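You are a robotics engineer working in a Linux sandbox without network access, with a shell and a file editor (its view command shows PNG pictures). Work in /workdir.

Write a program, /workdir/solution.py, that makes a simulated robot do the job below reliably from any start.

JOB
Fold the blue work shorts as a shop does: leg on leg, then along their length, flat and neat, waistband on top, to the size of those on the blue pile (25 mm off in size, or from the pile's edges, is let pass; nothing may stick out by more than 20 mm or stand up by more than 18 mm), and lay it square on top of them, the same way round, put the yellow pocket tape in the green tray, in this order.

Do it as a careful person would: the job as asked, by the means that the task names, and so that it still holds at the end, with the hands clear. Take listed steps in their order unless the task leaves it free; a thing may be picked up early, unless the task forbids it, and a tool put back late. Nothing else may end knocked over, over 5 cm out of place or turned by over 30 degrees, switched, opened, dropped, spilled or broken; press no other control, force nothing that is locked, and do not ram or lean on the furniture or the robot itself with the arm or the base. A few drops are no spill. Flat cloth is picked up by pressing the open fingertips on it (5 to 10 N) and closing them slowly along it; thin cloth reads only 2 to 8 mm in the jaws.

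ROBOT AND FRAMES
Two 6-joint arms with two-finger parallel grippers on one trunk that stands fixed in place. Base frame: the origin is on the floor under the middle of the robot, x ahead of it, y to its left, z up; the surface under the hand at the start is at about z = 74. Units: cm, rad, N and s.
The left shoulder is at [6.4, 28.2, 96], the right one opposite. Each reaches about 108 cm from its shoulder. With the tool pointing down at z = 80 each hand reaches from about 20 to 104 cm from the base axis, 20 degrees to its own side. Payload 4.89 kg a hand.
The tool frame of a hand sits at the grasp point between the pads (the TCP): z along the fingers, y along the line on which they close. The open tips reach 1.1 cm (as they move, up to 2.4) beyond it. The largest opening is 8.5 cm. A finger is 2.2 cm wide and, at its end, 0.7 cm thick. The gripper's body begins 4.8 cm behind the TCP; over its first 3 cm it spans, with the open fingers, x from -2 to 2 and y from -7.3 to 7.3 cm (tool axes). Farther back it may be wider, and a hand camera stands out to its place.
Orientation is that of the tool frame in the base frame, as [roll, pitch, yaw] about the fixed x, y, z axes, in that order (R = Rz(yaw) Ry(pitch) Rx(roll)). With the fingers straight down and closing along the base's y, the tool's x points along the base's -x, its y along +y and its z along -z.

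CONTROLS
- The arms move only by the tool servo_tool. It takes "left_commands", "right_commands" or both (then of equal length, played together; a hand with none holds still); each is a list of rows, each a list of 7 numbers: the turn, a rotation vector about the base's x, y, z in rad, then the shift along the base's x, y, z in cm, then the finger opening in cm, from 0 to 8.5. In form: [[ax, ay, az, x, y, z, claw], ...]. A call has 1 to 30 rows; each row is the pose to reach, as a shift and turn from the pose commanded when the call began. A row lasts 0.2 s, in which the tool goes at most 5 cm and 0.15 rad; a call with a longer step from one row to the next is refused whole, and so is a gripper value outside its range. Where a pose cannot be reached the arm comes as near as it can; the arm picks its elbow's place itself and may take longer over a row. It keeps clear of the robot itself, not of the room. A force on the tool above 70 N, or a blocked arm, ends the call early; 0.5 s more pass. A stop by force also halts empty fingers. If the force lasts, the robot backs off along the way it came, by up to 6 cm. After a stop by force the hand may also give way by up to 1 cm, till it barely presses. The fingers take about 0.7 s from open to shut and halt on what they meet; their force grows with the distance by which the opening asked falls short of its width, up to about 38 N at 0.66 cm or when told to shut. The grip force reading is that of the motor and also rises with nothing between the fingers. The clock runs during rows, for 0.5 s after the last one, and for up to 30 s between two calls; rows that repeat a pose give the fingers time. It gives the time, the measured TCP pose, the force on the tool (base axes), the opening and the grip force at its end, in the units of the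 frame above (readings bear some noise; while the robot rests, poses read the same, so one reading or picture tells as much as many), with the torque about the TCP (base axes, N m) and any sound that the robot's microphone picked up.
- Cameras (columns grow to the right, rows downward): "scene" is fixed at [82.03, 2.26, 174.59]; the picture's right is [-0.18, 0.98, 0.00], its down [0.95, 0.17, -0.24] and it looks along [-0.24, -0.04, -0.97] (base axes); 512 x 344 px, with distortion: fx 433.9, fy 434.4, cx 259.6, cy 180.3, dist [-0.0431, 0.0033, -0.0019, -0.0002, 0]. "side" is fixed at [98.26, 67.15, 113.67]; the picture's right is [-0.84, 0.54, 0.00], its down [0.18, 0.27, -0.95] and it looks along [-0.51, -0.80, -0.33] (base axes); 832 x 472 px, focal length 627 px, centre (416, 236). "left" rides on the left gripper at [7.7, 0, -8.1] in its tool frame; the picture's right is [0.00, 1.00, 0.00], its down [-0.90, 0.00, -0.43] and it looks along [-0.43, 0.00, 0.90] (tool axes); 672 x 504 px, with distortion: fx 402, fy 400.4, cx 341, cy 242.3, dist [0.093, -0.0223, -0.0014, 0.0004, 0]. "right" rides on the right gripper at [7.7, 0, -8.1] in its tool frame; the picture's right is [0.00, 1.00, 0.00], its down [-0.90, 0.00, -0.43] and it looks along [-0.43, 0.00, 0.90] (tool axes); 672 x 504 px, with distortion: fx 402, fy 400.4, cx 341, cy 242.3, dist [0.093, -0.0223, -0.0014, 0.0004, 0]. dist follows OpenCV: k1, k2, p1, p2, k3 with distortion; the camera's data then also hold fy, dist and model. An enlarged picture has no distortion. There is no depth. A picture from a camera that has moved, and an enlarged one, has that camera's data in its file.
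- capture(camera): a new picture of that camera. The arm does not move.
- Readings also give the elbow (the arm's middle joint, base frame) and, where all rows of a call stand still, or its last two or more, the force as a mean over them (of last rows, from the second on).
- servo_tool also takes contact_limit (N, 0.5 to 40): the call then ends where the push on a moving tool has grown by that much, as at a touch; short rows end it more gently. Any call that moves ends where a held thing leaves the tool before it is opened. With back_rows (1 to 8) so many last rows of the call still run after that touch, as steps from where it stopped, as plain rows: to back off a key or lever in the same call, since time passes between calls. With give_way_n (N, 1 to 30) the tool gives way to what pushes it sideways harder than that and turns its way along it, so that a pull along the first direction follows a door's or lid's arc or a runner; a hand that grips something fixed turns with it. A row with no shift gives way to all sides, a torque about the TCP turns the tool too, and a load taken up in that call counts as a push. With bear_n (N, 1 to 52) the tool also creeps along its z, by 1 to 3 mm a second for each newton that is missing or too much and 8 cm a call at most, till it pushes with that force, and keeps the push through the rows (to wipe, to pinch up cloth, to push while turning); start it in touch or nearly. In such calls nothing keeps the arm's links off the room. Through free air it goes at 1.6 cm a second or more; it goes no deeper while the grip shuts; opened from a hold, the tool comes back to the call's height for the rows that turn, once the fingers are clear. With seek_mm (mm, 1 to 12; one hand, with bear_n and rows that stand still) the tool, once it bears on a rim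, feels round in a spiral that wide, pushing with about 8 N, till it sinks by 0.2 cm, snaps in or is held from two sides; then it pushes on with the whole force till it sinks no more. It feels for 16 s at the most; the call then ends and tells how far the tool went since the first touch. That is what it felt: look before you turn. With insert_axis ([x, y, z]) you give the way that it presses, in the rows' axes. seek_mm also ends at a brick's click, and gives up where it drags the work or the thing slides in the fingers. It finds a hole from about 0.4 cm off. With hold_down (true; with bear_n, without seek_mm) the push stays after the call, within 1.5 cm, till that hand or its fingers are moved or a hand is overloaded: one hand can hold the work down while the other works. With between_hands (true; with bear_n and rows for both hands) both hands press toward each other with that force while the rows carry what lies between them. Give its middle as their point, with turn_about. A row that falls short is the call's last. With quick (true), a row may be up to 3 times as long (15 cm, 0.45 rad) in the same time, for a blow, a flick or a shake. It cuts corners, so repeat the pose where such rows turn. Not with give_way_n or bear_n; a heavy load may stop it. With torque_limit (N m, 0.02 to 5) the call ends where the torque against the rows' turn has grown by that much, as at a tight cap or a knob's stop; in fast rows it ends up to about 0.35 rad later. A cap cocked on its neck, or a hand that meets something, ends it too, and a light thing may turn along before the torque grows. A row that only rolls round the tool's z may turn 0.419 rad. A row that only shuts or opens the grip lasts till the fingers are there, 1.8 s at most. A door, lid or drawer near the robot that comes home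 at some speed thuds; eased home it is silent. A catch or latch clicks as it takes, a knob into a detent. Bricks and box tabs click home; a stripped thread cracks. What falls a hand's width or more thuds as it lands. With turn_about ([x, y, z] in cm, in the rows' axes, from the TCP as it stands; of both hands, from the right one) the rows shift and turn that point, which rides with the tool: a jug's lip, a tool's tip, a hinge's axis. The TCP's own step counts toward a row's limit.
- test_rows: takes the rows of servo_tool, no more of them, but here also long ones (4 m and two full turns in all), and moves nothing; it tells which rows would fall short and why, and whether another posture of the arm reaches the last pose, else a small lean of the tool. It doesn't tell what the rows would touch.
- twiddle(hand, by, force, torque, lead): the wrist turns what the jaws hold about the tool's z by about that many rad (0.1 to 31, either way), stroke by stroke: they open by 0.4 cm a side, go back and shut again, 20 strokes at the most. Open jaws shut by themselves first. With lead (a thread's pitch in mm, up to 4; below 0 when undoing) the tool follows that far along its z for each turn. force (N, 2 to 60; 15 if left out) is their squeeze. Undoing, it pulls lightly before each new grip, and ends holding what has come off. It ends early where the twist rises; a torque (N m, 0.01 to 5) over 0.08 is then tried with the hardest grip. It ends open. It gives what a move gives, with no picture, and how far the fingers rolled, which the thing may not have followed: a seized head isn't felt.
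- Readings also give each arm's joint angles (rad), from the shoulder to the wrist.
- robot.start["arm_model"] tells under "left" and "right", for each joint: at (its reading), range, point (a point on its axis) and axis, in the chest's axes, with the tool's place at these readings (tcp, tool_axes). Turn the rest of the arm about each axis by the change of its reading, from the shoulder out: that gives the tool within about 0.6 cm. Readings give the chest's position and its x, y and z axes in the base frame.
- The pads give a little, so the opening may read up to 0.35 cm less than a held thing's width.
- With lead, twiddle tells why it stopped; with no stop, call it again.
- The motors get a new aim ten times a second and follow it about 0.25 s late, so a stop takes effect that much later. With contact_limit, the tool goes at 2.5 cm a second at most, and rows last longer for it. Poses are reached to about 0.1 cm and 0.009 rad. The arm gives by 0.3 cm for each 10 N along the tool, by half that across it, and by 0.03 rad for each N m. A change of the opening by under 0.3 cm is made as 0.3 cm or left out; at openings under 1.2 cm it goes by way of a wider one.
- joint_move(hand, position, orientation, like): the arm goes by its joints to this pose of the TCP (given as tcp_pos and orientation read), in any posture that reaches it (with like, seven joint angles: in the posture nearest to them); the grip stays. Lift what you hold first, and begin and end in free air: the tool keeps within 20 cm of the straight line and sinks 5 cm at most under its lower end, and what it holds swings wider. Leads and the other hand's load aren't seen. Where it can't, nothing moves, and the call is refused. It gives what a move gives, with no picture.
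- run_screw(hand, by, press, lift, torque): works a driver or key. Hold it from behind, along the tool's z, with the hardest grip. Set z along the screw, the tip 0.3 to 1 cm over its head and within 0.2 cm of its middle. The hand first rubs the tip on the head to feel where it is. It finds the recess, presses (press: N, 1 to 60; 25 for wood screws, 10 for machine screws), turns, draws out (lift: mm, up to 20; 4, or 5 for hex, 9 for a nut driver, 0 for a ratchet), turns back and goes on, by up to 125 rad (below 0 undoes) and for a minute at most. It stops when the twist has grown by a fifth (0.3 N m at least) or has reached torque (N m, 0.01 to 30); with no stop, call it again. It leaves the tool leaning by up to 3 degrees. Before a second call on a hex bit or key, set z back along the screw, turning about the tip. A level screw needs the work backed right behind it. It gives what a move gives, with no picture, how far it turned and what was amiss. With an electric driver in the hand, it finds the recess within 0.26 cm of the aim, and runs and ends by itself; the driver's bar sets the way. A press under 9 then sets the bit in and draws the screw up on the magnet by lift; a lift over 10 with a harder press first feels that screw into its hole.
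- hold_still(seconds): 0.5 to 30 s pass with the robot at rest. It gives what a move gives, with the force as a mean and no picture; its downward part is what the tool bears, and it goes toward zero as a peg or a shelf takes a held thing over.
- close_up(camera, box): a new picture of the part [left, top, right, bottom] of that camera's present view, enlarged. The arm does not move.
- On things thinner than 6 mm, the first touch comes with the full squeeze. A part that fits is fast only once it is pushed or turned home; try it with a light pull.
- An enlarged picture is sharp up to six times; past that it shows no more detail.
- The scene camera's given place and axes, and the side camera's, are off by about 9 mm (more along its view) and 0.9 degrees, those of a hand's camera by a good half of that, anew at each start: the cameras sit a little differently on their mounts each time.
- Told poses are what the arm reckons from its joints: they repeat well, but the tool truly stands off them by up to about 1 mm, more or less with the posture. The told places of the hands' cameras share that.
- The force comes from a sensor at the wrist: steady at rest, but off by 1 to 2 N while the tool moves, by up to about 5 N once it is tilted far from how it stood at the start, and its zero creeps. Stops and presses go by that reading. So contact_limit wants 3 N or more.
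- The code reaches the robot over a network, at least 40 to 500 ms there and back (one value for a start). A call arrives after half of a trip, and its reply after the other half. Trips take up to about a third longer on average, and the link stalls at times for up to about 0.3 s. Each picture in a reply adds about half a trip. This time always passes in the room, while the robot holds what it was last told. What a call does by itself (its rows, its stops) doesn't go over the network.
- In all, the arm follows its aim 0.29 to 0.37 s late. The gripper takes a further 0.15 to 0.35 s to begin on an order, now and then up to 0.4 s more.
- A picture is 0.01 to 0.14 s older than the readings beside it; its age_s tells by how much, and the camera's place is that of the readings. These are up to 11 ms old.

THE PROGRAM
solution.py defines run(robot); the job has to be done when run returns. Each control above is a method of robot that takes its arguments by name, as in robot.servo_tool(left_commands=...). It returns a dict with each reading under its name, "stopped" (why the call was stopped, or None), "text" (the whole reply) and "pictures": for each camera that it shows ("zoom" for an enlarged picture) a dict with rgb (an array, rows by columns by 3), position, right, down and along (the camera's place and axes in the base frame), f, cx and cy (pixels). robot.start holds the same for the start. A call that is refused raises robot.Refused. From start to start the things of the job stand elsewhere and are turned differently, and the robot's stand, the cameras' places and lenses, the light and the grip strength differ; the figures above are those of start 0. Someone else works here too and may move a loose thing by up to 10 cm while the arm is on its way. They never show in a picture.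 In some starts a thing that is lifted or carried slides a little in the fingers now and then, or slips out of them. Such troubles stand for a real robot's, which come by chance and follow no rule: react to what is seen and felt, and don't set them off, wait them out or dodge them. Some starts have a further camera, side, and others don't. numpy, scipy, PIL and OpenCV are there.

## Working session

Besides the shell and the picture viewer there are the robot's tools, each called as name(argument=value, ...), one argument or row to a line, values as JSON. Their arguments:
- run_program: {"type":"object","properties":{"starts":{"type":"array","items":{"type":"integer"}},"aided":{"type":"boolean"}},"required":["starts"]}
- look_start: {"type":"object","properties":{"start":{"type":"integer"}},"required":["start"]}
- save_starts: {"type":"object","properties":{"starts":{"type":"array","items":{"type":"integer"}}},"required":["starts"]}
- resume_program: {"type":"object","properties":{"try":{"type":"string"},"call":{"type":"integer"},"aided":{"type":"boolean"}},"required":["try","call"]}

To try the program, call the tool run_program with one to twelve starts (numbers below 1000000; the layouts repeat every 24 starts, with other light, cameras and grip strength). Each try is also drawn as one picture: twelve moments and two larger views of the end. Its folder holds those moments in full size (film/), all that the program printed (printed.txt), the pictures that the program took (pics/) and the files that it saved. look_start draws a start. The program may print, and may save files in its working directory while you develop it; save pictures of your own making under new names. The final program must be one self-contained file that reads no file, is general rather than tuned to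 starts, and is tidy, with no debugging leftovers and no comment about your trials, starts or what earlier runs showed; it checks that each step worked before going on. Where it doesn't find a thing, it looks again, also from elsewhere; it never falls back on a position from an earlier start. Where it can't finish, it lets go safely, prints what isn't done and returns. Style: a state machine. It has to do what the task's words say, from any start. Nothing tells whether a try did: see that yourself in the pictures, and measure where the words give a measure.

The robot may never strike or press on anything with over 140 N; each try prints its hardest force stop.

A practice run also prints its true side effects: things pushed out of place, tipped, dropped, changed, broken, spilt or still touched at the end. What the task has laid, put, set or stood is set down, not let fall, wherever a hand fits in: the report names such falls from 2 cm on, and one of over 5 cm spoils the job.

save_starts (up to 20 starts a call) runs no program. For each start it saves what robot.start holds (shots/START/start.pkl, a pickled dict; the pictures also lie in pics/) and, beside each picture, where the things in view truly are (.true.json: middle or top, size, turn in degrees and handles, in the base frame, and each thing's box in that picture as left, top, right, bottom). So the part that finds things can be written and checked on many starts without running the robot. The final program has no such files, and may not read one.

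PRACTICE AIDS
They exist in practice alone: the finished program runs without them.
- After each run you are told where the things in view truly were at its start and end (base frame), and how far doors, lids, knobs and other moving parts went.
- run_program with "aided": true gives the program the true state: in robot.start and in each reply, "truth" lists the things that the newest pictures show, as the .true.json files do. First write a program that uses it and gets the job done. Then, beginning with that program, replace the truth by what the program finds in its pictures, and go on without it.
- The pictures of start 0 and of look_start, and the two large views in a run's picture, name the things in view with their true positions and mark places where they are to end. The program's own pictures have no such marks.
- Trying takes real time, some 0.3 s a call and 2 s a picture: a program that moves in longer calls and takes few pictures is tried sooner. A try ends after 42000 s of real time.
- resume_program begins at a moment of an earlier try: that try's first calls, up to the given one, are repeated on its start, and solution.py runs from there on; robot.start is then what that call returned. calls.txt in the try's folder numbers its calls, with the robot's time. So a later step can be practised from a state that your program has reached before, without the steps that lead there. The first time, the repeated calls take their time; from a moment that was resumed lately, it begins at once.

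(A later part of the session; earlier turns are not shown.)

```bash
cd /workdir; sed -n 380,730p dev/job.py
```

```text
    def after_trouble(self, state):
        held = self.hands.holding()
        if held:
            return State.SPREAD if len(held) == 2 else State.TAKE_TAIL
        if state in (State.SURVEY, State.CALIBRATE, State.PARK_TAPE, State.STOW_TAPE, State.CHECK_TAPE, State.CHECK_STACK):
            return state
        return State.CHECK_LEGS if state is State.FOLD else State.INSPECT

    def put_down(self):
        """Sets down whatever the hands hold and raises them."""
        try:
            self.drop_tape()
            held = self.hands.holding()
            if held:
                self.body.move().to({h: Pose(at(self.body.pos(h), TABLE_Z + 8.0)) for h in held}, step=2.0).play(contact_limit=6.0)
                self.hands.let_go(self.body.move(), held).play()
            self.hands.travel({h: Pose(np.array([46.0, 30.0 * SIDE[h], 115.0]), DOWN, WIDE) for h in HANDS}).play()
        except (Trouble, self.body.robot.Refused) as trouble:
            print("While letting go:", trouble)

    # -- finding the things

    def survey(self):
        pics = []
        for x, y, z, yaw, tilt in self.LOOKOUTS:
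            pics += self.hands.look({h: Pose(np.array([x, SIDE[h] * y, z]), tool(SIDE[h] * yaw, tilt), WIDE) for h in HANDS})
            if len(pics) > 2:
                self.scene.table = Table([TopView(pic) for pic in pics])
                self.shorts = self.scene.take_stock(pics) and self.scene.shorts(pics)
                if self.shorts:
                    self.overview, self.where = pics, self.shorts.middle
                    return State.CALIBRATE
        raise Trouble("not all the things are in view")

    def calibrate(self):
        """Each hand's camera sights one thing from several sides, which tells how it sits on its mount."""
        scene = self.scene
        things = sorted([(scene.tape, find_tape, TAPE_LABEL_Z), (scene.tray, find_tray, TRAY_MIDDLE_Z)], key=lambda t: -t[0].origin[1])
        marks, pics = dict(zip(HANDS, things)), []
        for distance, swing in ((50.0, -55.0), (32.0, 55.0)):
            goals = {h: self.body.viewpoint(h, mark.origin, distance, self.body.arm[h].azimuth(mark.origin) + SIDE[h] * swing)
                     for h, (mark, _, _) in marks.items()}
            pics += self.hands.look(goals) if self.body.gap(goals) > 0.0 else [self.hands.look({h: goals[h]})[0] for h in HANDS]
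        pics, errors = self.overview + pics, {}
        for hand, (_, find, z) in marks.items():
            seen = [(pic, find(pic, scene.table)) for pic in pics if pic["camera"] == hand]
            if seen[-1][1] and seen[-2][1]:
                error, miss = mounting_error([(pic, at(mark.origin, z)) for pic, mark in seen if mark])
                errors.update({hand: error} if miss < 0.5 else {})
        if len(errors) < 2 and self.visits[State.CALIBRATE] < 3:
            return State.SURVEY
        self.body.mounting.update(errors)
        pics = [remounted(pic, self.body.mounting[pic["camera"]]) for pic in pics]
        return State.PARK_TAPE if scene.take_stock(pics) else State.SURVEY

    def see_tape(self, hand):
        """Looks for the tape from close by, then from farther off, then all over the table."""
        table = self.scene.table
        for place, distance in ((self.scene.tape.origin, 34.0), (self.scene.tape.origin, 60.0),
                                (table.middle + 25.0 * table.across, 70.0), (table.middle - 25.0 * table.across, 70.0)):
            pic, = self.hands.look_at({hand: place}, distance)
            tape = find_tape(pic, table)
            if tape:
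                self.scene.tape, self.scene.tray = tape, find_tray(pic, table) or self.scene.tray
                return tape.origin
        raise Trouble("the tape is not in view")

    def see_tray(self, hand):
        for distance in (36.0, 62.0):
            tray = find_tray(self.hands.look_at({hand: self.scene.tray.origin}, distance)[0], self.scene.table)
            if tray:
                self.scene.tray = tray
                return tray
        raise Trouble("the tray is not in view")

    # -- the tape

    def hand_for(self, *places):
        """The hand that reaches all the places best."""
        return min(HANDS, key=lambda h: max(dist(place, self.body.arm[h].base[:2]) for place in places))

    def drop_tape(self):
        for hand in filter(self.hands.has_tape, HANDS):
            self.hands.set_tape_down(hand)

    def park_tape(self):
        """Moves the tape to the tray's side, out of the way of the shorts."""
        scene = self.scene
        self.drop_tape()
        place = scene.parking_place(self.shorts)
        if place is None or dist(place, scene.tape.origin) < 4.0 or self.visits[State.PARK_TAPE] > 4:
            return State.INSPECT
        hand = self.hand_for(scene.tape.origin, place)
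        start = self.see_tape(hand)
        bend = mix(start + ((place - start) @ scene.table.inward) * scene.table.inward, place, 0.25)
        self.hands.take_tape(hand, start, scene.table.yaw)
        way = [bend, place] if scene.table.clearance(bend) > 4.0 else [place]
        self.hands.carry_tape(hand, way, scene.table.yaw, scene.pile_mask() | scene.tray_mask() | self.shorts.mask).run()
        self.hands.check_tape(hand)
        self.hands.set_tape_down(hand)
        scene.tape = Frame(place, 0.0)
        return State.INSPECT

    def stow_tape(self):
        scene = self.scene
        self.drop_tape()
        hand = self.hand_for(scene.tape.origin, scene.tray.origin)
        tray = self.see_tray(hand)
        self.hands.take_tape(hand, self.see_tape(hand), tray.yaw + 90.0)
        tray = scene.tray
        move = self.body.move().shift([hand], 4.2 * UP, step=2.5)
        goal = self.hands.tape_pose(hand, tray.origin, tray.yaw + 90.0, TAPE_GRIP_Z + 4.2)
        if not goal:
            raise Trouble("the tray is out of reach")
        move.to({hand: goal}, smooth=True).run()
        self.hands.check_tape(hand)
        self.hands.set_tape_down(hand)
        scene.tape = tray
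        return State.CHECK_TAPE

    def check_tape(self):
        hand = self.hand_for(self.scene.tray.origin)
        along, across = np.abs(self.scene.tray.local(self.see_tape(hand)))
        if along > 4.5 or across > 1.8:
            return State.STOW_TAPE
        self.undone.remove("put the tape in the tray")
        return State.DONE

    # -- opening the shorts out

    def inspect(self):
        """Looks at how the shorts lie and chooses the next step."""
        table = self.scene.table
        for distance in (60.0, 66.0, 72.0):
            self.shorts = self.scene.shorts(self.hands.look_over(self.where, distance))
            self.where = self.shorts.middle if self.shorts else table.middle + 15.0 * table.across
            if self.shorts and self.shorts.all_in_view(table):
                break
        if not self.shorts:
            raise Trouble("the shorts are not in view")
        self.waist = self.shorts.waist()
        if self.waist and self.waist.seam and (self.DIRECT and not self.visits[State.LEG_ON_LEG] or self.laid is None):
            band, crotch = self.waist.seam
            self.seam = Frame(band, heading(band - crotch)).place([(2.6, 0.0), (2.4 - dist(band, crotch), 0.0)])
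            return State.LEG_ON_LEG
        if self.waist:
            return State.OPEN_OUT
        return State.REGRIP if self.shorts.area > 900.0 else State.LIFT_HEAP

    def lift_heap(self):
        """One hand lifts the heap by a corner at its near side."""
        mask, inward = self.shorts.mask, self.scene.table.inward
        line = Grid.outline(mask)
        nearest = line[np.argmin(line @ inward)]
        found = sorted(corners(mask, 5.0), key=lambda c: c[2] + 3.0 * c[0] @ inward) + [(nearest, inward_at(mask, nearest), 180.0)]
        options = [{hand: pinch} for tip, way, _ in found for hand in HANDS
                   for pinch in self.hands.pinch_options(hand, tip + 3.0 * way, heading(way), 45)[:1] if hand == "left" or tip[1] < -20.0]
        if not options:
            raise Trouble("the shorts are out of reach")
        self.hands.pinch(options[(self.visits[State.LIFT_HEAP] - 1) % len(options)])
        return State.TAKE_TAIL

    def take_tail(self):
        """The holding hand trails the shorts across the table, and the other pinches their far end."""
        hands = self.hands
        holder = first(hands.holding())
        if not holder:
            return State.INSPECT
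        taker, side, frame = OTHER[holder], SIDE[holder], self.scene.place_to_spread()
        self.where = frame.place((16.0, 0.0))
        move = hands.travel({taker: Pose(np.array([44.0, -46.0 * side, 116.0]), DOWN, WIDE)}) if hands.tips()[taker][1] * side > -35.0 else self.body.move()
        tip = hands.tips()[holder]
        for place, height, step in ((tip, max(tip[2] - TABLE_Z, 33.6), 6.0), (frame.place((16.0, 22.0 * side)), 61.8, 6.0), (frame.place((16.0, -25.0 * side)), 24.6, 5.0)):
            hands.follow(move, [{holder: hands.held_at(holder, at(place, TABLE_Z + height), frame.yaw)}], step).wait([holder], 2 * (height > 60.0))
        for along, height in ((10.0, 24.6), (-8.0, 12.0)):
            hands.follow(move, [{holder: hands.held_at(holder, at(frame.place((16.0, -25.0 * side)), TABLE_Z + height), frame.yaw)}])
            hands.travel({taker: self.body.viewpoint(taker, frame.place((16.0, along * side)), 48.0)}, move).wait([taker], 1).run()
            hands.check_holds([holder])
            tail, move = self.scene.shorts([self.body.capture(taker)]), self.body.move()
            if tail:
                break
        else:
            raise Trouble("the end of the shorts is not in view")
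        line = Grid.outline(tail.mask)
        end = line[np.argmax(frame.local(line) @ (-0.42, 0.91 * side))]
        way = inward_at(tail.mask, end)
        pinch = first(hands.pinch_options(taker, end + (3.0 if self.visits[State.TAKE_TAIL] % 2 else 4.0) * way, heading(way), 45))
        if not pinch:
            raise Trouble("the end of the shorts is out of reach")
        hands.pinch({taker: pinch})
        hands.twist = {holder: -90.0, taker: pinch.yaw - frame.yaw - 90.0}
        return State.SPREAD

    def regrip(self):
        """Takes two corners that are likely to bring the waistband into the open."""
        shorts, laid, options = self.shorts, self.laid, []
        by_the_legs = laid is not None and shorts.outside(mix(*laid, 0.5)) > 2.5
        for one, two in combinations(corners(shorts.mask, 3.0), 2):
            apart, sharp = dist(one[0], two[0]), -0.08 * (one[2] + two[2])
            fresh = [50.0 if laid is None else min(dist(corner[0], held) for held in laid) for corner in (one, two)]
            if apart < 22.0 or max(fresh) < 7.0:
                continue
            merit = sharp + (100.0 + min(fresh) if by_the_legs and apart < WAIST + 3.0 and min(fresh) > 20.0 else apart)
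            for pair in ((one, two), (two, one)):
                cost, pinches = self.hands.pinch_pair({h: (tip + 3.0 * way, heading(way)) for h, (tip, way, _) in zip(HANDS, pair)}, slack=30)
                if pinches:
                    options.append((merit - 0.05 * cost - 0.03 * abs(wrap(heading(pair[0][0] - pair[1][0]) - 90.0)), pinches))
        if not options:
            return State.LIFT_HEAP
        self.hands.pinch(max(options, key=lambda option: option[0])[1], ease=1.0)
        return State.SPREAD

    def spread(self):
        """Both hands stretch the shorts, swing them out and draw them back onto the table."""
        hands, height, frame = self.hands, self.SPREAD_HEIGHT, self.scene.place_to_spread()
        self.where = frame.place((16.0, 0.0))

        def farthest(span):
            return first(ahead for ahead in np.arange(height + 5.0, -20.0, -1.0) if hands.abreast(frame, ahead + 2.0, span, height)) or 0.0

        hands.follow(self.body.move(), [hands.abreast(frame, farthest(68.0) - 22.0, min(hands.span(), 56.0), height, 25.0)], 6.0).run()
        span = hands.tighten(70.0) - 1.5
        move = hands.follow(self.body.move(), [hands.abreast(frame, farthest(span), span, height, 25.0)], 7.5)
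        hands.follow(move, [hands.abreast(frame, 3.0, span, 3.1)], 5.5)
        hands.follow(move, [hands.abreast(frame, 0.0, span, 0.7)], 2.0)
        self.laid = [move.end(h).tip[:2] for h in HANDS]
        self.release_flat(move)
        return State.INSPECT

    def release_flat(self, move):
        self.hands.let_go(move, HANDS, 5.0).run()

    def open_out(self):
        """Both hands take the waistband and draw the shorts out flat, legs trailing."""
        hands = self.hands
        places = [(point + 1.0 * outward, heading(outward) + 90.0) for point, outward in self.waist.grips]
        _, pinches = min((hands.pinch_pair(dict(zip(HANDS, order)), slack=30) for order in (places, places[::-1])), key=lambda r: r[0])
        if not pinches:
            return State.REGRIP
        hands.pinch(pinches, ease=1.3)
        frame = self.scene.place_to_open_out()
        self.where, self.laid = frame.place((-22.0, 0.0)), None

        def path(span):
            return hands.longest_drape({h: at(frame.place((0.0, -SIDE[h] * span / 2)), TABLE_Z + 0.7) for h in HANDS}, frame.yaw, LENGTH, 64.0)

        hands.carry(hands.lift(self.body.move(), 12.0), first(path(min(hands.span(), 28.0)) or []), 6.0).run()
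        self.release_flat(hands.follow(self.body.move(), path(hands.tighten(WAIST + 2.0) - 0.8)))
        return State.INSPECT

    # -- folding

    def leg_on_leg(self):
        """Lifted by both ends of the centre seam the shorts hang leg on leg, and are laid down so."""
        hands, (top, crotch) = self.hands, self.seam
        yaw, span = heading(top - crotch), dist(top, crotch) + 0.3
        options = [(*hands.pinch_pair({h: (top, yaw), OTHER[h]: (crotch, yaw)}, leans=(-20, -10, 0, 10, 20)), h) for h in HANDS]
        for _, pinches, waist_hand in sorted((option for option in options if option[1]), key=lambda option: option[0]):
            frame = self.scene.place_to_double(waist_hand, self.DROOP)
            ends = {waist_hand: at(frame.place((-3.2, 2.0)), TABLE_Z + 1.5), OTHER[waist_hand]: at(frame.place((-3.2 - span, 2.0)), TABLE_Z + 1.5)}
            hands.note_twist(pinches)
            path = hands.longest_drape(ends, frame.yaw + 90.0 - self.DROOP, 38.0, 50.0, 45.0 * SIDE[waist_hand])
            if path:
                break
        else:
            return State.OPEN_OUT if self.waist else State.INSPECT
        hands.pinch(pinches)
        self.doubled, self.where, self.laid = frame, frame.place((-23.0, 14.0)), [end[:2] for end in ends.values()]
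        hands.carry(hands.lift(self.body.move(), 18.0), path[0]).wait(HANDS, 2).run()
        hands.check_holds()
        hands.let_go(hands.follow(self.body.move(), path[1:]), HANDS, 2.6).run()
        return State.CHECK_LEGS

    def check_legs(self):
        scene = self.scene
        pics = self.hands.look_at({"left": self.where, "right": scene.pile.place(PILE_SIZE / 2)}, 54.0)
        scene.pile = find_pile(pics[1:], scene.table) or find_pile(pics, scene.table) or scene.pile
        self.shorts = scene.shorts(pics[:1])
        if not self.shorts:
            return State.INSPECT
        self.doubled = self.shorts.doubled(self.doubled)
        shape = self.doubled.place(HALF_SHORTS)
        if self.shorts.covers(shape, scene.table, 2.5) > 0.97 and self.shorts.beyond(shape) < 3.5:
            return State.FOLD
        if self.shorts.covers(shape, scene.table, 2.5) > 0.75 and self.visits[State.LEG_ON_LEG] % 2:
            self.seam, self.waist = self.doubled.place([(-3.2, 2.4), (2.4 - RISE, 2.4)]), None
            return State.LEG_ON_LEG
        return State.INSPECT

    def fold(self):
        """Lifted by both ends of the line across them, the doubled shorts hang folded along their length."""
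        frame = self.doubled
        width = 10.0 + self.shorts.edge(frame.place((-self.FOLD_AT, 10.0)), frame.b, 25.0)
        _, pinches = self.hands.pinch_pair({h: (frame.place((-self.FOLD_AT, b)), frame.yaw + 90.0) for h, b in zip(HANDS, (self.INSET, width - self.INSET))},
                                           height=0.3, opening=6.0, leans=(-20, -10, 0, 10, 20))
        if not pinches:
            self.seam, self.waist = frame.place([(-3.2, 2.4), (2.4 - RISE, 2.4)]), None
            return State.LEG_ON_LEG
        self.hands.pinch(pinches)
        return State.STACK

    def over_pile(self, ahead, height, span, roll=0.0, lead=0.0):
        """Both hands hold the fold that far over the pile, the right one ahead by lead."""
        pile = self.scene.pile
        places = (ahead, self.INSET + 0.4), (ahead + lead, self.INSET + 0.4 + np.sqrt(span ** 2 - lead ** 2))
        return self.hands.pair({h: at(pile.place(ab), PILE_TOP + height) for h, ab in zip(HANDS, places)}, roll)

    def stack(self):
        """The hanging shorts touch the pile's far edge with their waistband and are drawn down onto it."""
        hands, span = self.hands, self.hands.span()
        reach = self.reach_over_pile(span)
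        stride = float(np.clip(1.3 * (30.0 - reach), 0.0, 14.0))
        self.wind_up(hands.lift(self.body.move(), 22.0), reach, span, stride).run()
        hands.check_holds()
        self.swing(reach, span, stride, 1.0).run()
        hands.let_go(self.draw_down(reach, span), HANDS, 2.6).run()
        return State.CHECK_STACK

    def reach_over_pile(self, span):
        reach = first(a for a in np.arange(30.0, 5.0, -1.0) if self.over_pile(a + 0.5, self.HANG, span) and self.over_pile(a + 0.5, 16.0, span))
        if not reach:
            raise Trouble("the pile is out of reach")
        return reach

    def wind_up(self, move, reach, span, stride):
        back = at(-2.0 * stride * self.scene.pile.a, 0.0)
        start = {h: pose._replace(pos=pose.pos + back) for h, pose in self.over_pile(reach, self.HANG, span).items()}
        return self.hands.carry(move, start, 4.0).wait(HANDS, 4)

    def swing(self, reach, span, stride, dip):
        """Where the hands do not reach the far edge, a short swing takes the waistband there."""
        move = self.body.move().to(self.over_pile(reach, self.HANG, span), step=14.5, rows=2).shift(HANDS, -dip * UP, step=14.5)
        return move.to(self.over_pile(reach, 20.0, span), step=10.0).wait(HANDS, 3)

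    def draw_down(self, reach, span):
        path = [self.over_pile(mix(2.5, min(reach, 24.0), s), mix(2.3, 16.0 if reach < 22.0 else 19.0, s), span, 50.0 * (1.0 - s)) for s in np.linspace(1.0, 0.0, 8)]
        return self.hands.follow(self.body.move(), path + [self.over_pile(2.5, 1.3, span, 50.0)], 5.0)

    def check_stack(self):
        self.hands.look_at({"right": self.scene.pile.place(PILE_SIZE / 2)}, 46.0)
        self.undone.pop(0)
        return State.STOW_TAPE


def run(robot):
    Job(robot).run()
```

```bash
cd /workdir; cat dev/dbg.py dev/e10.py; cat dev/off.py; cat dev/mock.py; cat dev/chain.py
```

```text
import time, pickle, traceback
np.set_printoptions(precision=1, suppress=True, linewidth=220, legacy='1.25')
T0 = time.time()
LOG = open('log.txt', 'w')
def log(*a): print(*a, file=LOG, flush=True)
def r1(v): return np.round(np.array(v, float), 1).tolist()
HEAPS = {0: (87.1, 3.3), 1: (76.9, -0.4), 2: (91.5, 17.5), 3: (76.5, -0.6), 4: (77.9, 15.9), 5: (88.6, 5.3), 6: (46.7, 5.7), 7: (84.2, 0.5), 8: (84.7, -3.9), 9: (77.6, -0.5), 10: (81.2, -0.4), 11: (58.1, 1.4), 12: (78.3, 5.8), 13: (81.3, 4.2), 14: (90.3, 14.0), 15: (74.2, 2.3), 16: (74.3, 0.9), 17: (79.1, 6.2), 18: (75.4, 16.9), 19: (75.6, 7.8), 20: (86.5, 16.5), 21: (60.2, 0.4), 22: (84.6, 5.6), 23: (89.9, -2.8)}
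class Spy:
    """dev only: logs every call"""
    def __init__(s, robot):
        s.r = robot; s.start = robot.start; s.Refused = robot.Refused; s.n = 0; s.last = robot.start; s.truth = robot.start.get('truth'); s.tag = ''; s.known = None; s.body = None
    def shorts(s):
        for t in s.truth or []:
            if 'own_corners' in t: s.known = t
        return s.known
    def __getattr__(s, name):
        def call(**kw):
            r = getattr(s.r, name)(**kw); s.n += 1
            s.truth = r.get('truth', s.truth)
            if name == 'capture':
                p = dict(r['pictures'][kw['camera']]); l = s.last
                p['state'] = {k: v for k, v in l.items() if k.startswith(('left_', 'right_'))}; p['truth'] = s.truth; p['camera'] = kw['camera']; p['tag'] = s.tag
                p['mounting'] = s.body.mounting.get(kw['camera'], np.zeros(6))
                p['rgb'] = cv2.imencode('.png', p['rgb'], [cv2.IMWRITE_PNG_COMPRESSION, 1])[1]
                pickle.dump(p, open('cap%03d.pkl' % s.n, 'wb'))
                log('  #%d capture %s %s' % (s.n, kw['camera'], s.tag))
            elif 'left_tcp_pos' in r:
                s.last = r
                n = len(kw.get('left_commands', kw.get('right_commands', [])))
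                log('  #%d rows %d wall %.0f t %.1f' % (s.n, n, time.time() - T0, r['time']), (r['stopped'] or '')[:110],
                    *['%s %s F%s o%.2f' % (h[0].upper(), np.array(r[h + '_tcp_pos']), np.array(r[h + '_wrist_force']), r[h + '_opening']) for h in HANDS if h + '_commands' in kw])
                for line in r['text'].split('\n'):
                    if any(w in line for w in ('out of reach', 'short by', 'sound', 'heard', 'slip', 'left the')): log('     !', line[:220])
                t = s.shorts()
                if t: log('       own', t['own_corners'], 'neck', t['neck'], 'top', t['top_z'], 'open', t['lies_open'])
            return r
        return call
def gaze(eye, target):
    sight = unit(target - eye); y = unit(np.cross(UP, sight)); z = turn(y, 15.5) @ sight
    rot = np.column_stack([np.cross(y, z), y, z]); return Pose(eye - rot @ Body.CAMERA, rot, WIDE)
class Logged(Job):
    CAP = 270.0
    def __init__(s, robot):
        s.spy = Spy(robot); super().__init__(s.spy); s.spy.body = s.body; t = s.spy.shorts()
        s.layout = robot.layout if type(robot).__name__ == 'Mock' else t and min(HEAPS, key=lambda n: dist(HEAPS[n], t['centre'][:2]))
        s.trail = []
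    def tag(s, t): s.spy.tag = t; log('==', t)
    def snap(s, *cams):
        for c in cams:
            try: s.body.capture(c)
            except s.spy.Refused: pass
    def own(s, frame):
        t = s.spy.shorts()
        if not t: return ''
        f = lambda q: r1([*frame.local(q[:2]), q[2]])
        return 'C %s W %s %s H %s %s top %s box %s' % (f(t['neck']), *[f(t['own_corners'][k]) for k in (2, 3, 0, 1)], t['top_z'], [f(q)[:2] for q in t.get('corners', [])])
    def step(s, state):
        s.tag(state.name); s.trail.append(state.name)
        if s.spy.last['time'] > s.CAP and state not in (State.CHECK_STACK, State.STOW_TAPE, State.CHECK_TAPE): print('time cap'); return State.GIVE_UP
        try: nxt = super().step(state)
        except (Trouble, s.spy.Refused) as e: log('TROUBLE', repr(e)[:300]); s.tag('trouble'); s.snap('scene', 'side'); raise
        sc = s.scene
        if state is State.CALIBRATE:
            log('mount', {h: np.round(m, 2).tolist() for h, m in s.body.mounting.items()}, 'pile', sc.pile.origin, sc.pile.yaw, 'tray', sc.tray.origin, sc.tray.yaw, 'tape', sc.tape.origin, 'table', sc.table.middle, sc.table.yaw, sc.table.half)
            log([t for t in s.spy.truth or [] if 'own_corners' not in t])
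        if state is State.INSPECT: log('area', s.shorts.area, 'waist', s.waist)
        if state in (State.LEG_ON_LEG, State.CHECK_LEGS) and s.doubled: log('doubled', s.doubled.origin, s.doubled.yaw, s.own(s.doubled), 'twist', s.hands.twist)
        if state is State.CHECK_LEGS and s.shorts:
            shape = s.doubled.place(HALF_SHORTS); log('covers', s.shorts.covers(shape, sc.table, 2.5), 'beyond', s.shorts.beyond(shape), 'pile', sc.pile.origin, sc.pile.yaw); s.snap('side')
        return nxt
    def run(s):
        try: super().run()
        except Exception: log(traceback.format_exc()); print(traceback.format_exc()[-700:]); s.snap('scene', 'side', 'left', 'right')
        print(' '.join(s.trail), 't %.0f' % s.spy.last['time'])
class Dev(Logged):
    def __init__(s, robot):
        super().__init__(robot)
        s.DIRECT, s.unpinch, s.DROOP = {1: (True, True, 36.0), 10: (True, False, 36.0), 12: (False, True, 36.0), 19: (True, True, 28.0), 23: (False, False, 36.0), 5: (True, False, 44.0)}.get(s.layout, (True, s.layout % 2, 36.0))
        print('layout', s.layout, 'direct', s.DIRECT, 'unpinch', s.unpinch, 'droop', s.DROOP)
    def release_flat(s, move):
        if not s.unpinch: return super().release_flat(move)
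        b = s.body; move.to({h: Pose(move.end(h).pos - 0.3 * UP) for h in HANDS}).run()
        b.move().wait(HANDS, 2).wait(HANDS, 5, grip=5.5).wait(HANDS, 2).run(bear_n=4.0)
        b.move().to({h: Pose(b.pos(h) - 5.0 * b.rot(h)[:, 2]) for h in HANDS}, step=2.5).run()
    def stack(s):
        b, hands, P = s.body, s.hands, s.scene.pile; span = hands.span(); reach = s.reach_over_pile(span); log('reach', reach, 'span', span)
        move = hands.lift(b.move(), 22.0)
        for k, (stride, dip) in enumerate(((12.0, 0.3), (12.0, 3.5), (12.0, 7.0), (8.0, 2.0), (float(np.clip(1.3 * (30.0 - reach), 0.0, 14.0)), 2.0))):
            s.wind_up(move, reach, span, stride).run(); hands.check_holds()
            if not k: log('hang', s.own(P)); s.snap('side')
            s.swing(reach, span, stride, dip).run(); log('swing', reach, stride, dip, s.own(P)); s.snap('side')
            move = b.move().to(s.over_pile(reach, s.HANG, span))
        s.draw_down(reach, span).run(); log('down', s.own(P)); s.snap('side')
        hands.let_go(b.move(), HANDS, 2.6).run(); log('released', s.own(P))
        return State.CHECK_STACK
    def views(s):
        P = s.scene.pile
        s.hands.look({'right': s.body.viewpoint('right', P.place((13.0, 15.0)), 44.0), 'left': gaze(at(P.place((-2.0, -36.0)), TABLE_Z + 16.0), at(P.place((12.0, 10.0)), PILE_TOP))}); s.snap('side')
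    def check_stack(s):
        b, hands, P = s.body, s.hands, s.scene.pile
        s.views(); print('end', s.own(P)); log(s.spy.truth); s.tag('pat')
        for ab in ((24.0, 2.8), (24.5, 16.0), (17.5, 8.0), (2.0, 2.8), (2.0, 24.5)):
            p = first(hands.pinch_options('right', P.place(ab), P.yaw, 30, height=4.6, opening=0.5))
            if not p: continue
            pose = p.pose._replace(grip=0.0)
            hands.travel({'right': hands.above('right', pose, 5.0)}).to({'right': pose}, step=2.5).run()
            b.move().wait(['right'], 6).run(bear_n=8.0); z = hands.tips()['right'][2]
            b.move().shift(['right'], 5.0 * UP, grip=0.4).run(); log('pat', ab, 'tip z %.2f' % z, s.own(P))
        s.views(); print('patted', s.own(P))
        s.undone.pop(0); return State.STOW_TAPE
    def stow_tape(s):
        old = s.hands.set_tape_down
        def down(hand): s.snap(hand); old(hand)
        s.hands.set_tape_down = down
        try: return super().stow_tape()
        finally: s.hands.set_tape_down = old
def run(robot): Dev(robot).run()
import sys,pickle,glob,re; sys.path.insert(0,'/workdir/dev')
from core import *
from mont import mont
np.set_printoptions(precision=1,suppress=True,linewidth=220)
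S0=pickle.load(open('/workdir/shots/3/start.pkl','rb'))
ARM={h:Arm(S0,h) for h in HANDS}
def cap(f):
    p=pickle.load(open(f,'rb')); p['rgb']=cv2.imdecode(p['rgb'],1); s=p['state']
    p['hidden']=robot_mask(p,p['camera'],{h:(ARM[h],np.array(s[h+'_tcp_pos']),Rotation.from_euler('xyz',s[h+'_orientation']).as_matrix(),s[h+'_opening']) for h in HANDS})
    return remounted(p,p['mounting']) if 'mounting' in p else p
def caps(run): return sorted(glob.glob(f'/workdir/runs/{run}/**/cap*.pkl',recursive=True))
def show(img):
    "grid image -> robot's view (x up, y left), BGR"
    if img.ndim==2: img=np.dstack([img.astype(np.uint8)*255]*3)
    return np.ascontiguousarray(img.transpose(1,0,2)[::-1,::-1,::-1])
def poly(img,pts,col,closed=True,w=1): cv2.polylines(img,[Grid.cells(pts).reshape(-1,1,2)],closed,col,w)
def dot(img,p,col,r=4): cv2.circle(img,tuple(int(v) for v in Grid.cells(np.asarray(p)[:2])),r,col,-1)
def ortho_of(ps,z=74.7,box=(35,125,-55,65),scale=1,own=True):
    img=np.zeros(Grid.SHAPE+(3,),np.uint8)
    for p in ps:
        v=TopView(p,z); img[v.seen]=v.rgb[v.seen]
    img=(255*(img/255.)**0.7).astype(np.uint8)
    if own:
        for t in ps[-1]['truth'] or []:
            if 'own_corners' in t:
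                for k,c in enumerate(t['own_corners']+[t['neck']]): dot(img,c,[(255,0,0),(255,0,0),(0,255,0),(0,255,0),(255,255,0)][k],3)
    (c0,r0),(c1,r1)=Grid.cells((box[0],box[2])),Grid.cells((box[1],box[3]))
    return show(img[r0:r1,c0:c1])
def groups(run):
    G=[]
    for f in caps(run):
        p=cap(f); p['n']=int(f[-7:-4])
        if G and G[-1][-1]['tag']==p['tag'] and G[-1][-1]['n']==p['n']-1: G[-1].append(p)
        else: G.append([p])
    return G
def raw(p):
    im=(255*(p['rgb']/255.)**0.7).astype(np.uint8)[...,::-1]
    return np.ascontiguousarray(im[::-1,::-1] if p['camera'] in HANDS and np.array(p['down'])[2]>0.3 else im)
def zoom(p,c,half=22,z=75.0,px=18,gain=2.0,ticks=True):
    "top view around c, x up / y left, ticks each 10 cm"
    hx,hy=(half,half) if np.isscalar(half) else half
    X,Y=np.meshgrid(c[0]+hx-np.arange(int(2*hx*px))/px,c[1]+hy-np.arange(int(2*hy*px))/px,indexing='ij')
    ps=p if isinstance(p,list) else [p]; out=np.zeros(X.shape+(3,),np.uint8)
    for q in ps:
        pix,d=project(q,np.dstack([X,Y,np.full(X.shape,z)]))
        ok=cv2.remap(np.uint8(~q['hidden']),pix,None,cv2.INTER_NEAREST).astype(bool)&(d>1)
        if len(ps)==1: ok[:]=True
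        out[ok]=cv2.remap(q['rgb'],pix,None,cv2.INTER_CUBIC)[ok]
    im=np.ascontiguousarray((255*(1-np.exp(-gain*out/255.)) /(1-np.exp(-gain))).astype(np.uint8)[...,::-1])
    if ticks:
        for x in range(0,140,10):
            for y in range(-80,80,10):
                u,v=int((c[1]+hy-y)*px),int((c[0]+hx-x)*px); cv2.drawMarker(im,(u,v),(0,0,255),0,5)
                if 0<v<im.shape[0] and 0<=u<10*px: cv2.putText(im,str(x),(2,v),0,0.4,(0,0,255),1)
                if 0<u<im.shape[1] and 0<=v<10*px: cv2.putText(im,str(y),(u,10),0,0.4,(0,0,255),1)
    for t in ps[-1]['truth'] or []:
        if 'own_corners' in t:
            for k,q in enumerate(t['own_corners']+[t['neck']]): cv2.circle(im,(int((c[1]+hy-q[1])*px),int((c[0]+hx-q[0])*px)),4,[(0,0,255),(0,128,255),(0,255,0),(0,160,0),(0,255,255)][k],-1)
    return im
"""kinematic robot + crude one-layer cloth, to catch bugs offline"""
import sys,os,pickle,json,importlib.util,copy
sys.path.insert(0,'/workdir/dev')
import numpy as np, cv2
from scipy.spatial import Delaunay
from scipy.spatial.transform import Rotation
import core as C
from t2 import truth as shot_truth
HALF=[(0,18.8),(4,19),(27,27.2),(46.5,29.7),(46.5,5.5),(28.7,0)]
PILES={0:(84.8,-33.2,6.5),1:(87.7,-42.8,-9.5),2:(94.4,-22.3,16.4),4:(86,-24,0),14:(92,-23,-10),16:(86,-39,5),18:(85,-24,-5),20:(90,-25,5)}
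class Refused(Exception): pass
class Cloth:
    def __init__(s,centre,rng):
        poly=np.array(HALF+[(a,-b) for a,b in HALF[-2::-1]],np.float32)
        rim=C.along_outline(poly,3.6); g=np.array([(a,b) for a in np.arange(3,54,3.5) for b in np.arange(-31.5,32,3.5) if cv2.pointPolygonTest(poly,(float(a),float(b)),True)>2])
        s.uv=np.vstack([rim,g]); T=Delaunay(s.uv).simplices
        s.T=np.array([t for t in T if cv2.pointPolygonTest(poly,tuple(map(float,s.uv[t].mean(0))),True)>0.2])
        E=np.unique(np.sort(np.vstack([s.T[:,[0,1]],s.T[:,[1,2]],s.T[:,[0,2]]]),1),axis=0); s.E=E
        n=len(s.uv); s.L=np.linalg.norm(s.uv[E[:,0]]-s.uv[E[:,1]],axis=1)
        from scipy.sparse import coo_matrix, csgraph
        d=np.linalg.norm(s.uv[:,None]-s.uv,axis=2); mid=(s.uv[:,None]+s.uv)/2
        ok=(d<11)&~((mid[...,0]>29)&(s.uv[:,None,1]*s.uv[None,:,1]<0)); s.geo=csgraph.shortest_path(np.where(ok,d,0))
        s.B=np.argwhere(np.triu(ok&(d>5.5)&(d<7.6))); s.LB=d[s.B[:,0],s.B[:,1]]
        mk=lambda E:coo_matrix((np.r_[np.ones(len(E)),-np.ones(len(E))],(np.r_[E[:,0],E[:,1]],np.r_[np.arange(len(E)),np.arange(len(E))])),(n,len(E))).tocsr()
        s.M=mk(E); s.MB=mk(s.B); s.MT=s.M.T.tocsr(); s.MBT=s.MB.T.tocsr()
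        s.own=[np.argmin(np.linalg.norm(s.uv-p,axis=1)) for p in ((46.5,30),(46.5,-30),(0,-18.8),(0,18.8),(0,0))]
        D=Delaunay(s.uv); s.lines=[]
        for q in (np.linspace((4,-18.5),(4,18.5),20),np.linspace((4,0),(28.3,0),14)):
            k=D.find_simplex(q); w=np.einsum('nij,nj->ni',D.transform[k,:2],q-D.transform[k,2]); s.lines.append((D.simplices[k],np.c_[w,1-w.sum(1)]))
        x=s.uv.copy(); z=np.zeros(n)
        for nrm,off in (((0.35,-0.94),16),((-0.9,-0.43),-16),((0.1,1.0),21),((1,-0.2),44)):
            nrm=C.unit(nrm); dd=x@nrm-off; x=x-2*np.maximum(dd,0)[:,None]*nrm
        x=(x-(x.min(0)+x.max(0))/2)@C.turn(C.UP,180+rng.uniform(-30,30))[:2,:2].T+centre
        s.x=np.c_[x,np.full(n,74.3)]; s.v=np.zeros((n,3)); s.pins={}; s.awake=0
    def step(s,floor,pins,dt=0.0125):
        s.v[:,2]-=981*dt; s.v*=0.985; p=s.x+s.v*dt; fl=floor(s.x); touch=(p[:,2]<fl)&(s.x[:,2]>fl-4)
        p[touch,:2]=s.x[touch,:2]
        for it in range(8):
            d=s.MT@p; l=np.sqrt((d*d).sum(1))+1e-9; p-=s.M@(d*(0.27*(l-s.L)/l)[:,None])
            if it%4==0: d=s.MBT@p; l=np.sqrt((d*d).sum(1))+1e-9; p-=s.MB@(d*(0.006*(l-s.LB)/l)[:,None])
            for i,q in pins:
                p[i]=q; 
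                if it%4==3:
                    d=p-q; l=np.sqrt((d*d).sum(1))+1e-9; p-=d*(np.maximum(l-s.geo[i],0)/l)[:,None]
            p[touch,2]=np.maximum(p[touch,2],fl[touch])
        d=p[touch,:2]-s.x[touch,:2]; l=np.linalg.norm(d,axis=1,keepdims=True)+1e-9; p[touch,:2]=s.x[touch,:2]+d*np.maximum(l-0.06,0)/l
        s.v=(p-s.x)/dt; s.v[touch]*=0.3; s.x=p
class Mock:
    Refused=Refused
    def __init__(s,n,variant=None,slips=()):
        s.variant=variant; s.layout=n; s.start=st=pickle.load(open(f'/workdir/shots/{n}/start.pkl','rb')); th=shot_truth(n); s.t=0; s.slips=list(slips); s.calls=0
        tr=th.get('green tray',{'centre':[42.1,-15.2],'yaw':-135}); s.tray=C.Frame(tr['centre'][:2],tr['yaw']+90)
        p=th.get('pile'); c=(*p['centre'][:2],p['yaw']+90) if p else PILES[n]; s.pile=C.Frame(C.Frame(c[:2],c[2]).place(-C.PILE_SIZE/2),c[2]); s.warn=[]
        s.tape=np.array(th['yellow pocket tape']['centre']); s.cloth=Cloth(np.array(th['blue work shorts']['centre'][:2]),np.random.default_rng(n))
        s.table=s.tray.place([(-8.5,24.5),(53,24.5),(53,-85.5),(-8.5,-85.5)])
        s.floor=np.where(C.Grid.fill(s.pile.place(C.PILE_OUTLINE)),77.5,np.where(C.Grid.fill(s.table),74.3,0.0))
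        s.arm={h:C.Arm(st,h) for h in C.HANDS}; s.P={h:np.array(st[h+'_tcp_pos']) for h in C.HANDS}
        s.R={h:Rotation.from_euler('xyz',st[h+'_orientation']).as_matrix() for h in C.HANDS}; s.G={h:8.5 for h in C.HANDS}; s.held={}; s.cam=copy.deepcopy(st['pictures']); s.warn=[]
        st['truth']=s.truth(); s.film=[]
    def truth(s):
        x=s.cloth.x; o=np.round(x[s.cloth.own],1).tolist()
        return [dict(name='blue work shorts',centre=[0,0,0],own_corners=o[:4],neck=o[4],top_z=round(x[:,2].max(),1),lies_open=0)]
    def reply(s,stopped=None):
        r=dict(time=s.t,stopped=stopped,text='',truth=s.truth(),pictures={})
        for h in C.HANDS:
            k=s.held.get(h); r.update({h+'_tcp_pos':s.P[h].tolist(),h+'_orientation':Rotation.from_matrix(s.R[h]).as_euler('xyz').tolist(),h+'_wrist_force':[0,0,0],h+'_finger_force':0,
               h+'_opening':s.G[h] if k is None else 5.1 if k=='tape' else 0.48*k[1]})
        return r
    def hold_still(s,seconds): s.t+=seconds+0.5; return s.reply()
    def servo_tool(s,quick=False,contact_limit=None,bear_n=None,**kw):
        s.calls+=1; rows={h:np.array(kw[h+'_commands']) for h in C.HANDS if h+'_commands' in kw}; base={h:(s.P[h].copy(),s.R[h].copy()) for h in rows}; n=len(next(iter(rows.values()))); s.t+=1.1
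        for r in rows.values():
            d=np.diff(np.vstack([np.zeros(7),r]),axis=0); k=3 if quick else 1
            if len(r)!=n or n>30 or np.linalg.norm(d[:,3:6],axis=1).max()>5*k or np.linalg.norm(d[:,:3],axis=1).max()>0.15*k+0.01 or r[:,6].min()<0 or r[:,6].max()>8.5 or np.isnan(r).any(): raise Refused('bad rows %.2f %.2f'%(np.linalg.norm(d[:,3:6],axis=1).max(),np.linalg.norm(d[:,:3],axis=1).max()))
        for i in range(n):
            old={h:s.P[h]+1.8*s.R[h][:,2] for h in C.HANDS}; dt=0.2
            for h,r in rows.items():
                p=base[h][0]+r[i,3:6]; R=Rotation.from_rotvec(r[i,:3]).as_matrix()@base[h][1]
                if contact_limit: dt=max(dt,C.dist(p,s.P[h])/2.5)
                if not s.arm[h].reaches(p,R,0.0): s.warn.append(f'call {s.calls} row {i} {h} unreachable {p.round(0)}')
                ax=s.arm[h].wrist(p,R)[2]
                if ax@R[:,0]>0.98: s.warn.append(f'call {s.calls} row {i} {h} joint6')
                low=min((p+R@q)[2] for q in ([0,7.3,-4.8],[0,-7.3,-4.8],[10,0,-8.1]))
                if low<75: s.warn.append(f'call {s.calls} row {i} {h} body low {low:.1f}')
                s.P[h],s.R[h],s.G[h]=p,R,r[i,6]; tip=p+1.8*R[:,2]
                if h in s.held and s.G[h]>(5.2 if s.held[h]=='tape' else 1.5):
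                    if s.held[h]=='tape': s.tape[2]=75.4
                    del s.held[h]
                elif h not in s.held and s.G[h]<4.6 and C.dist(s.tape[:2],p[:2])<1.5 and p[2]<78: s.held[h]='tape'
                elif h not in s.held and s.G[h]<0.1:
                    d=np.linalg.norm(s.cloth.x-tip,axis=1); idx=[]
                    for j in np.argsort(d):
                        if d[j]<2.8 and all(s.cloth.geo[j,q]>9 for q in idx): idx.append(j)
                    if idx: s.held[h]=(idx,len(idx))
                if s.held.get(h)=='tape': s.tape=p-[0,0,1.1]
            a,b=(s.arm[h].spheres(s.P[h],s.R[h]) for h in C.HANDS); gap=(np.linalg.norm(a[:,None,:3]-b[:,:3],axis=2)-a[:,None,3]-b[:,3]).min()
            if gap<-3.5: s.warn.append(f'call {s.calls} row {i} gap {gap:.1f}')
            hc=[h for h in s.held if s.held[h]!='tape']; s.cloth.awake=6 if hc else s.cloth.awake-1; s.t+=dt
            if s.cloth.awake>0:
                for u in np.arange(1,17)/16:
                    s.cloth.step(lambda x:C.Grid.read(s.floor,x[:,:2]),[(j,old[h]+u*(s.P[h]+1.8*s.R[h][:,2]-old[h])) for h in hc for j in s.held[h][0]])
            if s.slips and s.t>s.slips[0] and s.held:
                s.slips.pop(0); h=list(s.held)[-1]
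                if s.held.pop(h)=='tape': s.tape[2]=75.4
                for _ in range(80): s.cloth.step(lambda x:C.Grid.read(s.floor,x[:,:2]),[(j,s.P[k]) for k in s.held if s.held[k]!='tape' for j in s.held[k][0]])
                return s.reply('a held thing left the tool')
            if len(hc)==2:
                over=C.dist(s.P['left'],s.P['right'])-min(s.cloth.geo[a,b] for a in s.held['left'][0] for b in s.held['right'][0])
                if contact_limit and over>-1: return s.reply('the force on the tool changed by as much as was asked')
                if over>2.5: s.warn.append(f'call {s.calls} row {i} overstretch {over:.1f}')
        return s.reply()
    def capture(s,camera):
        if camera not in s.cam: raise Refused('no such camera')
        s.calls+=1; s.t+=0.35; p=dict(s.cam[camera])
        if camera in C.HANDS:
            R=s.R[camera]; p.update(position=s.P[camera]+R@[7.7,0,-8.1],right=R@[0,1,0],down=R@C.unit([-.9,0,-.43]),along=R@C.unit([-.43,0,.9]))
        im=np.zeros_like(p['rgb'])+np.uint8([95,95,100])
        def fill(pts,col):
            px,d=C.project(p,pts)
            if d.min()>3 and np.abs(px).max()<1500: cv2.fillPoly(im,[np.int32(px*8)],col,shift=3)
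        flat=lambda q,z:np.c_[q,np.full(len(q),z)]
        for a in np.arange(-8.5,53,6.15):
            for b in np.arange(-85.5,24,5.5): fill(flat(s.tray.place([(a,b),(a+6.15,b),(a+6.15,b+5.5),(a,b+5.5)]),74),(205,192,180))
        fill(flat(s.pile.place(C.along_outline(C.PILE_OUTLINE,3)),76.8),(70,76,92)); fill(flat(s.tray.place([(-4.2,-7),(4.2,-7),(4.2,7),(-4.2,7)]),76),(30,110,45))
        ring=np.array([C.direction(a) for a in range(0,360,30)]); fill(flat(s.tape[:2]+2.5*ring,s.tape[2]+1.2),(215,160,20)); fill(flat(s.tape[:2]+1.3*ring,s.tape[2]+1.2),(35,35,38))
        for t in s.cloth.T[np.argsort(s.cloth.x[s.cloth.T,2].mean(1))]: fill(s.cloth.x[t],(70,76,92))
        for idx,w in s.cloth.lines:
            px,d=C.project(p,(s.cloth.x[idx]*w[...,None]).sum(1))
            if d.min()>3 and np.abs(px).max()<1500: cv2.polylines(im,[np.int32(px*8)],False,(52,57,70),2,cv2.LINE_AA,3)
        p['rgb']=im; r=s.reply(); r['pictures']={camera:p}
        if camera in C.HANDS: s.film.append(im[::-1,::-1,::-1])
        return r
if __name__=='__main__':
    from mont import mont
    for n in map(int,sys.argv[1].split(',')):
        d=f'/tmp/mock/{n}'; os.makedirs(d,exist_ok=True); os.chdir(d); os.system('rm -f *')
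        spec=importlib.util.spec_from_file_location('sol','/workdir/solution.py'); sol=importlib.util.module_from_spec(spec); spec.loader.exec_module(sol)
        m=Mock(n,tuple(sys.argv[2].split(',')) if len(sys.argv)>2 and sys.argv[2]!='-' else None,[float(x) for x in sys.argv[3].split(',')] if len(sys.argv)>3 else ()); sol.run(m)
        print('start',n,'t %.0f'%m.t,'warnings',len(m.warn),m.warn[::max(1,len(m.warn)//5)][:6])
        if m.film: cv2.imwrite('film.png',mont([np.ascontiguousarray(f) for f in m.film[4:]],5,340))
"""2-D flap on a lagging hand: where does its free end land?"""
import numpy as np, cv2
def hand(rows,start,wn,dt,T):
    t=np.arange(0,T,dt); P=np.vstack([start,rows]); tt=np.arange(len(P))*0.2
    ts=np.floor(t/0.1)*0.1+0.05
    aim=np.c_[np.interp(ts,tt,P[:,0]),np.interp(ts,tt,P[:,1])]; x=np.array(start,float); v=np.zeros(2); out=[]
    for a in aim: v+=dt*(wn*wn*(a-x)-2*wn*v); x=x+dt*v; out.append(x)
    return np.array(out)
def flap(H,L,dt,damp=0.6,mu=0.6,c=3.0):
    n=int(L/2)+1; l=L/(n-1); x=H[0]+np.c_[np.zeros(n),-l*np.arange(n)]; v=np.zeros((n,2)); tr=[]; EI=981*c**3
    for h in H:
        k=np.zeros((n,2)); k[1:-1]=x[2:]-2*x[1:-1]+x[:-2]; f=np.zeros((n,2)); f[2:]-=k[1:-1]; f[1:-1]+=2*k[1:-1]; f[:-2]-=k[1:-1]
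        v+=dt*(f*EI/l**4-[0,981]-damp*v); p=x+dt*v; p[0]=h
        for it in range(14):
            for s in (0,1):
                d=p[s+1::2]-p[s:-1:2]; e=np.linalg.norm(d,axis=1,keepdims=True); cor=0.5*d*(e-l)/e; p[s:-1:2]+=cor; p[s+1::2]-=cor
            p[0]=h
        pen=np.maximum(-p[:,1],0); p[:,1]+=pen; dx=p[:,0]-x[:,0]; p[:,0]-=np.sign(dx)*np.minimum(abs(dx),mu*pen)
        v=(p-x)/dt; x=p; tr.append(x)
    return np.array(tr)
def trial(start,rows,wn,**k):
    dt=0.002; H=hand(np.array(rows,float),start,wn,dt,0.2*len(rows)+0.8); return H,[flap(H,L,dt,**k) for L in (24.5,17.0)]
def line(p,q,n): return list(np.linspace(p,q,n+1)[1:])
if __name__=='__main__':
  A=19;E=(2.5,1.3)
  V={'plain':((A,28),[(A,24)]+line((A,24),E,6)),
   'A':((A-20,28),[(A-10,28),(A,28),(A,20),(A-4,12)]+line((A-4,12),E,4)),
   'B':((A-20,28),[(A-10,28),(A,24),(A,16),(A-4,10)]+line((A-4,10),E,4)),
   'C':((A-20,28),[(A-10,28),(A,28),(A,28),(A,18),(A-4,10)]+line((A-4,10),E,4)),
   'D':((A-26,28),[(A-13,28),(A,28),(A-2,18),(A-7,10)]+line((A-7,10),E,3)),
   'E':((A-26,28),[(A-13,28),(A,26),(A-2,14),(A-7,8)]+line((A-7,8),E,3)),
   'F':((A,28),[(A-8,28),(A-16,28),(A-8,28),(A,27),(A,17),(A-5,10)]+line((A-5,10),E,3)),
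   'G':((A-20,29),[(A-10,27),(A,22),(A,12),(A-5,8)]+line((A-5,8),E,3)),
   'H':((A-12,28),[(A,26),(A,16),(A-4,10)]+line((A-4,10),E,4))}
  ims=[]
  for name,(s,r) in V.items():
    row=[]
    for wn in (7,10,14):
        H,F=trial(s,r,wn); print(name,wn,'end',[f[-1,-1].round(1) for f in F],'max',[f[:,-1,0].max().round(1) for f in F],end=' | ')
        im=np.full((150,330,3),255,np.uint8)
        for f,col in zip(F,((255,0,0),(0,150,0))):
            for x in f[::50]: cv2.polylines(im,[np.int32(np.c_[x[:,0]+20,32-x[:,1]]*4.5)],False,col,1)
        cv2.putText(im,f'{name} {wn}',(270,15),0,.5,(0,0,255)); row.append(im)
    print(); ims.append(np.hstack(row))
  cv2.imwrite('m1.png',np.vstack(ims))
```

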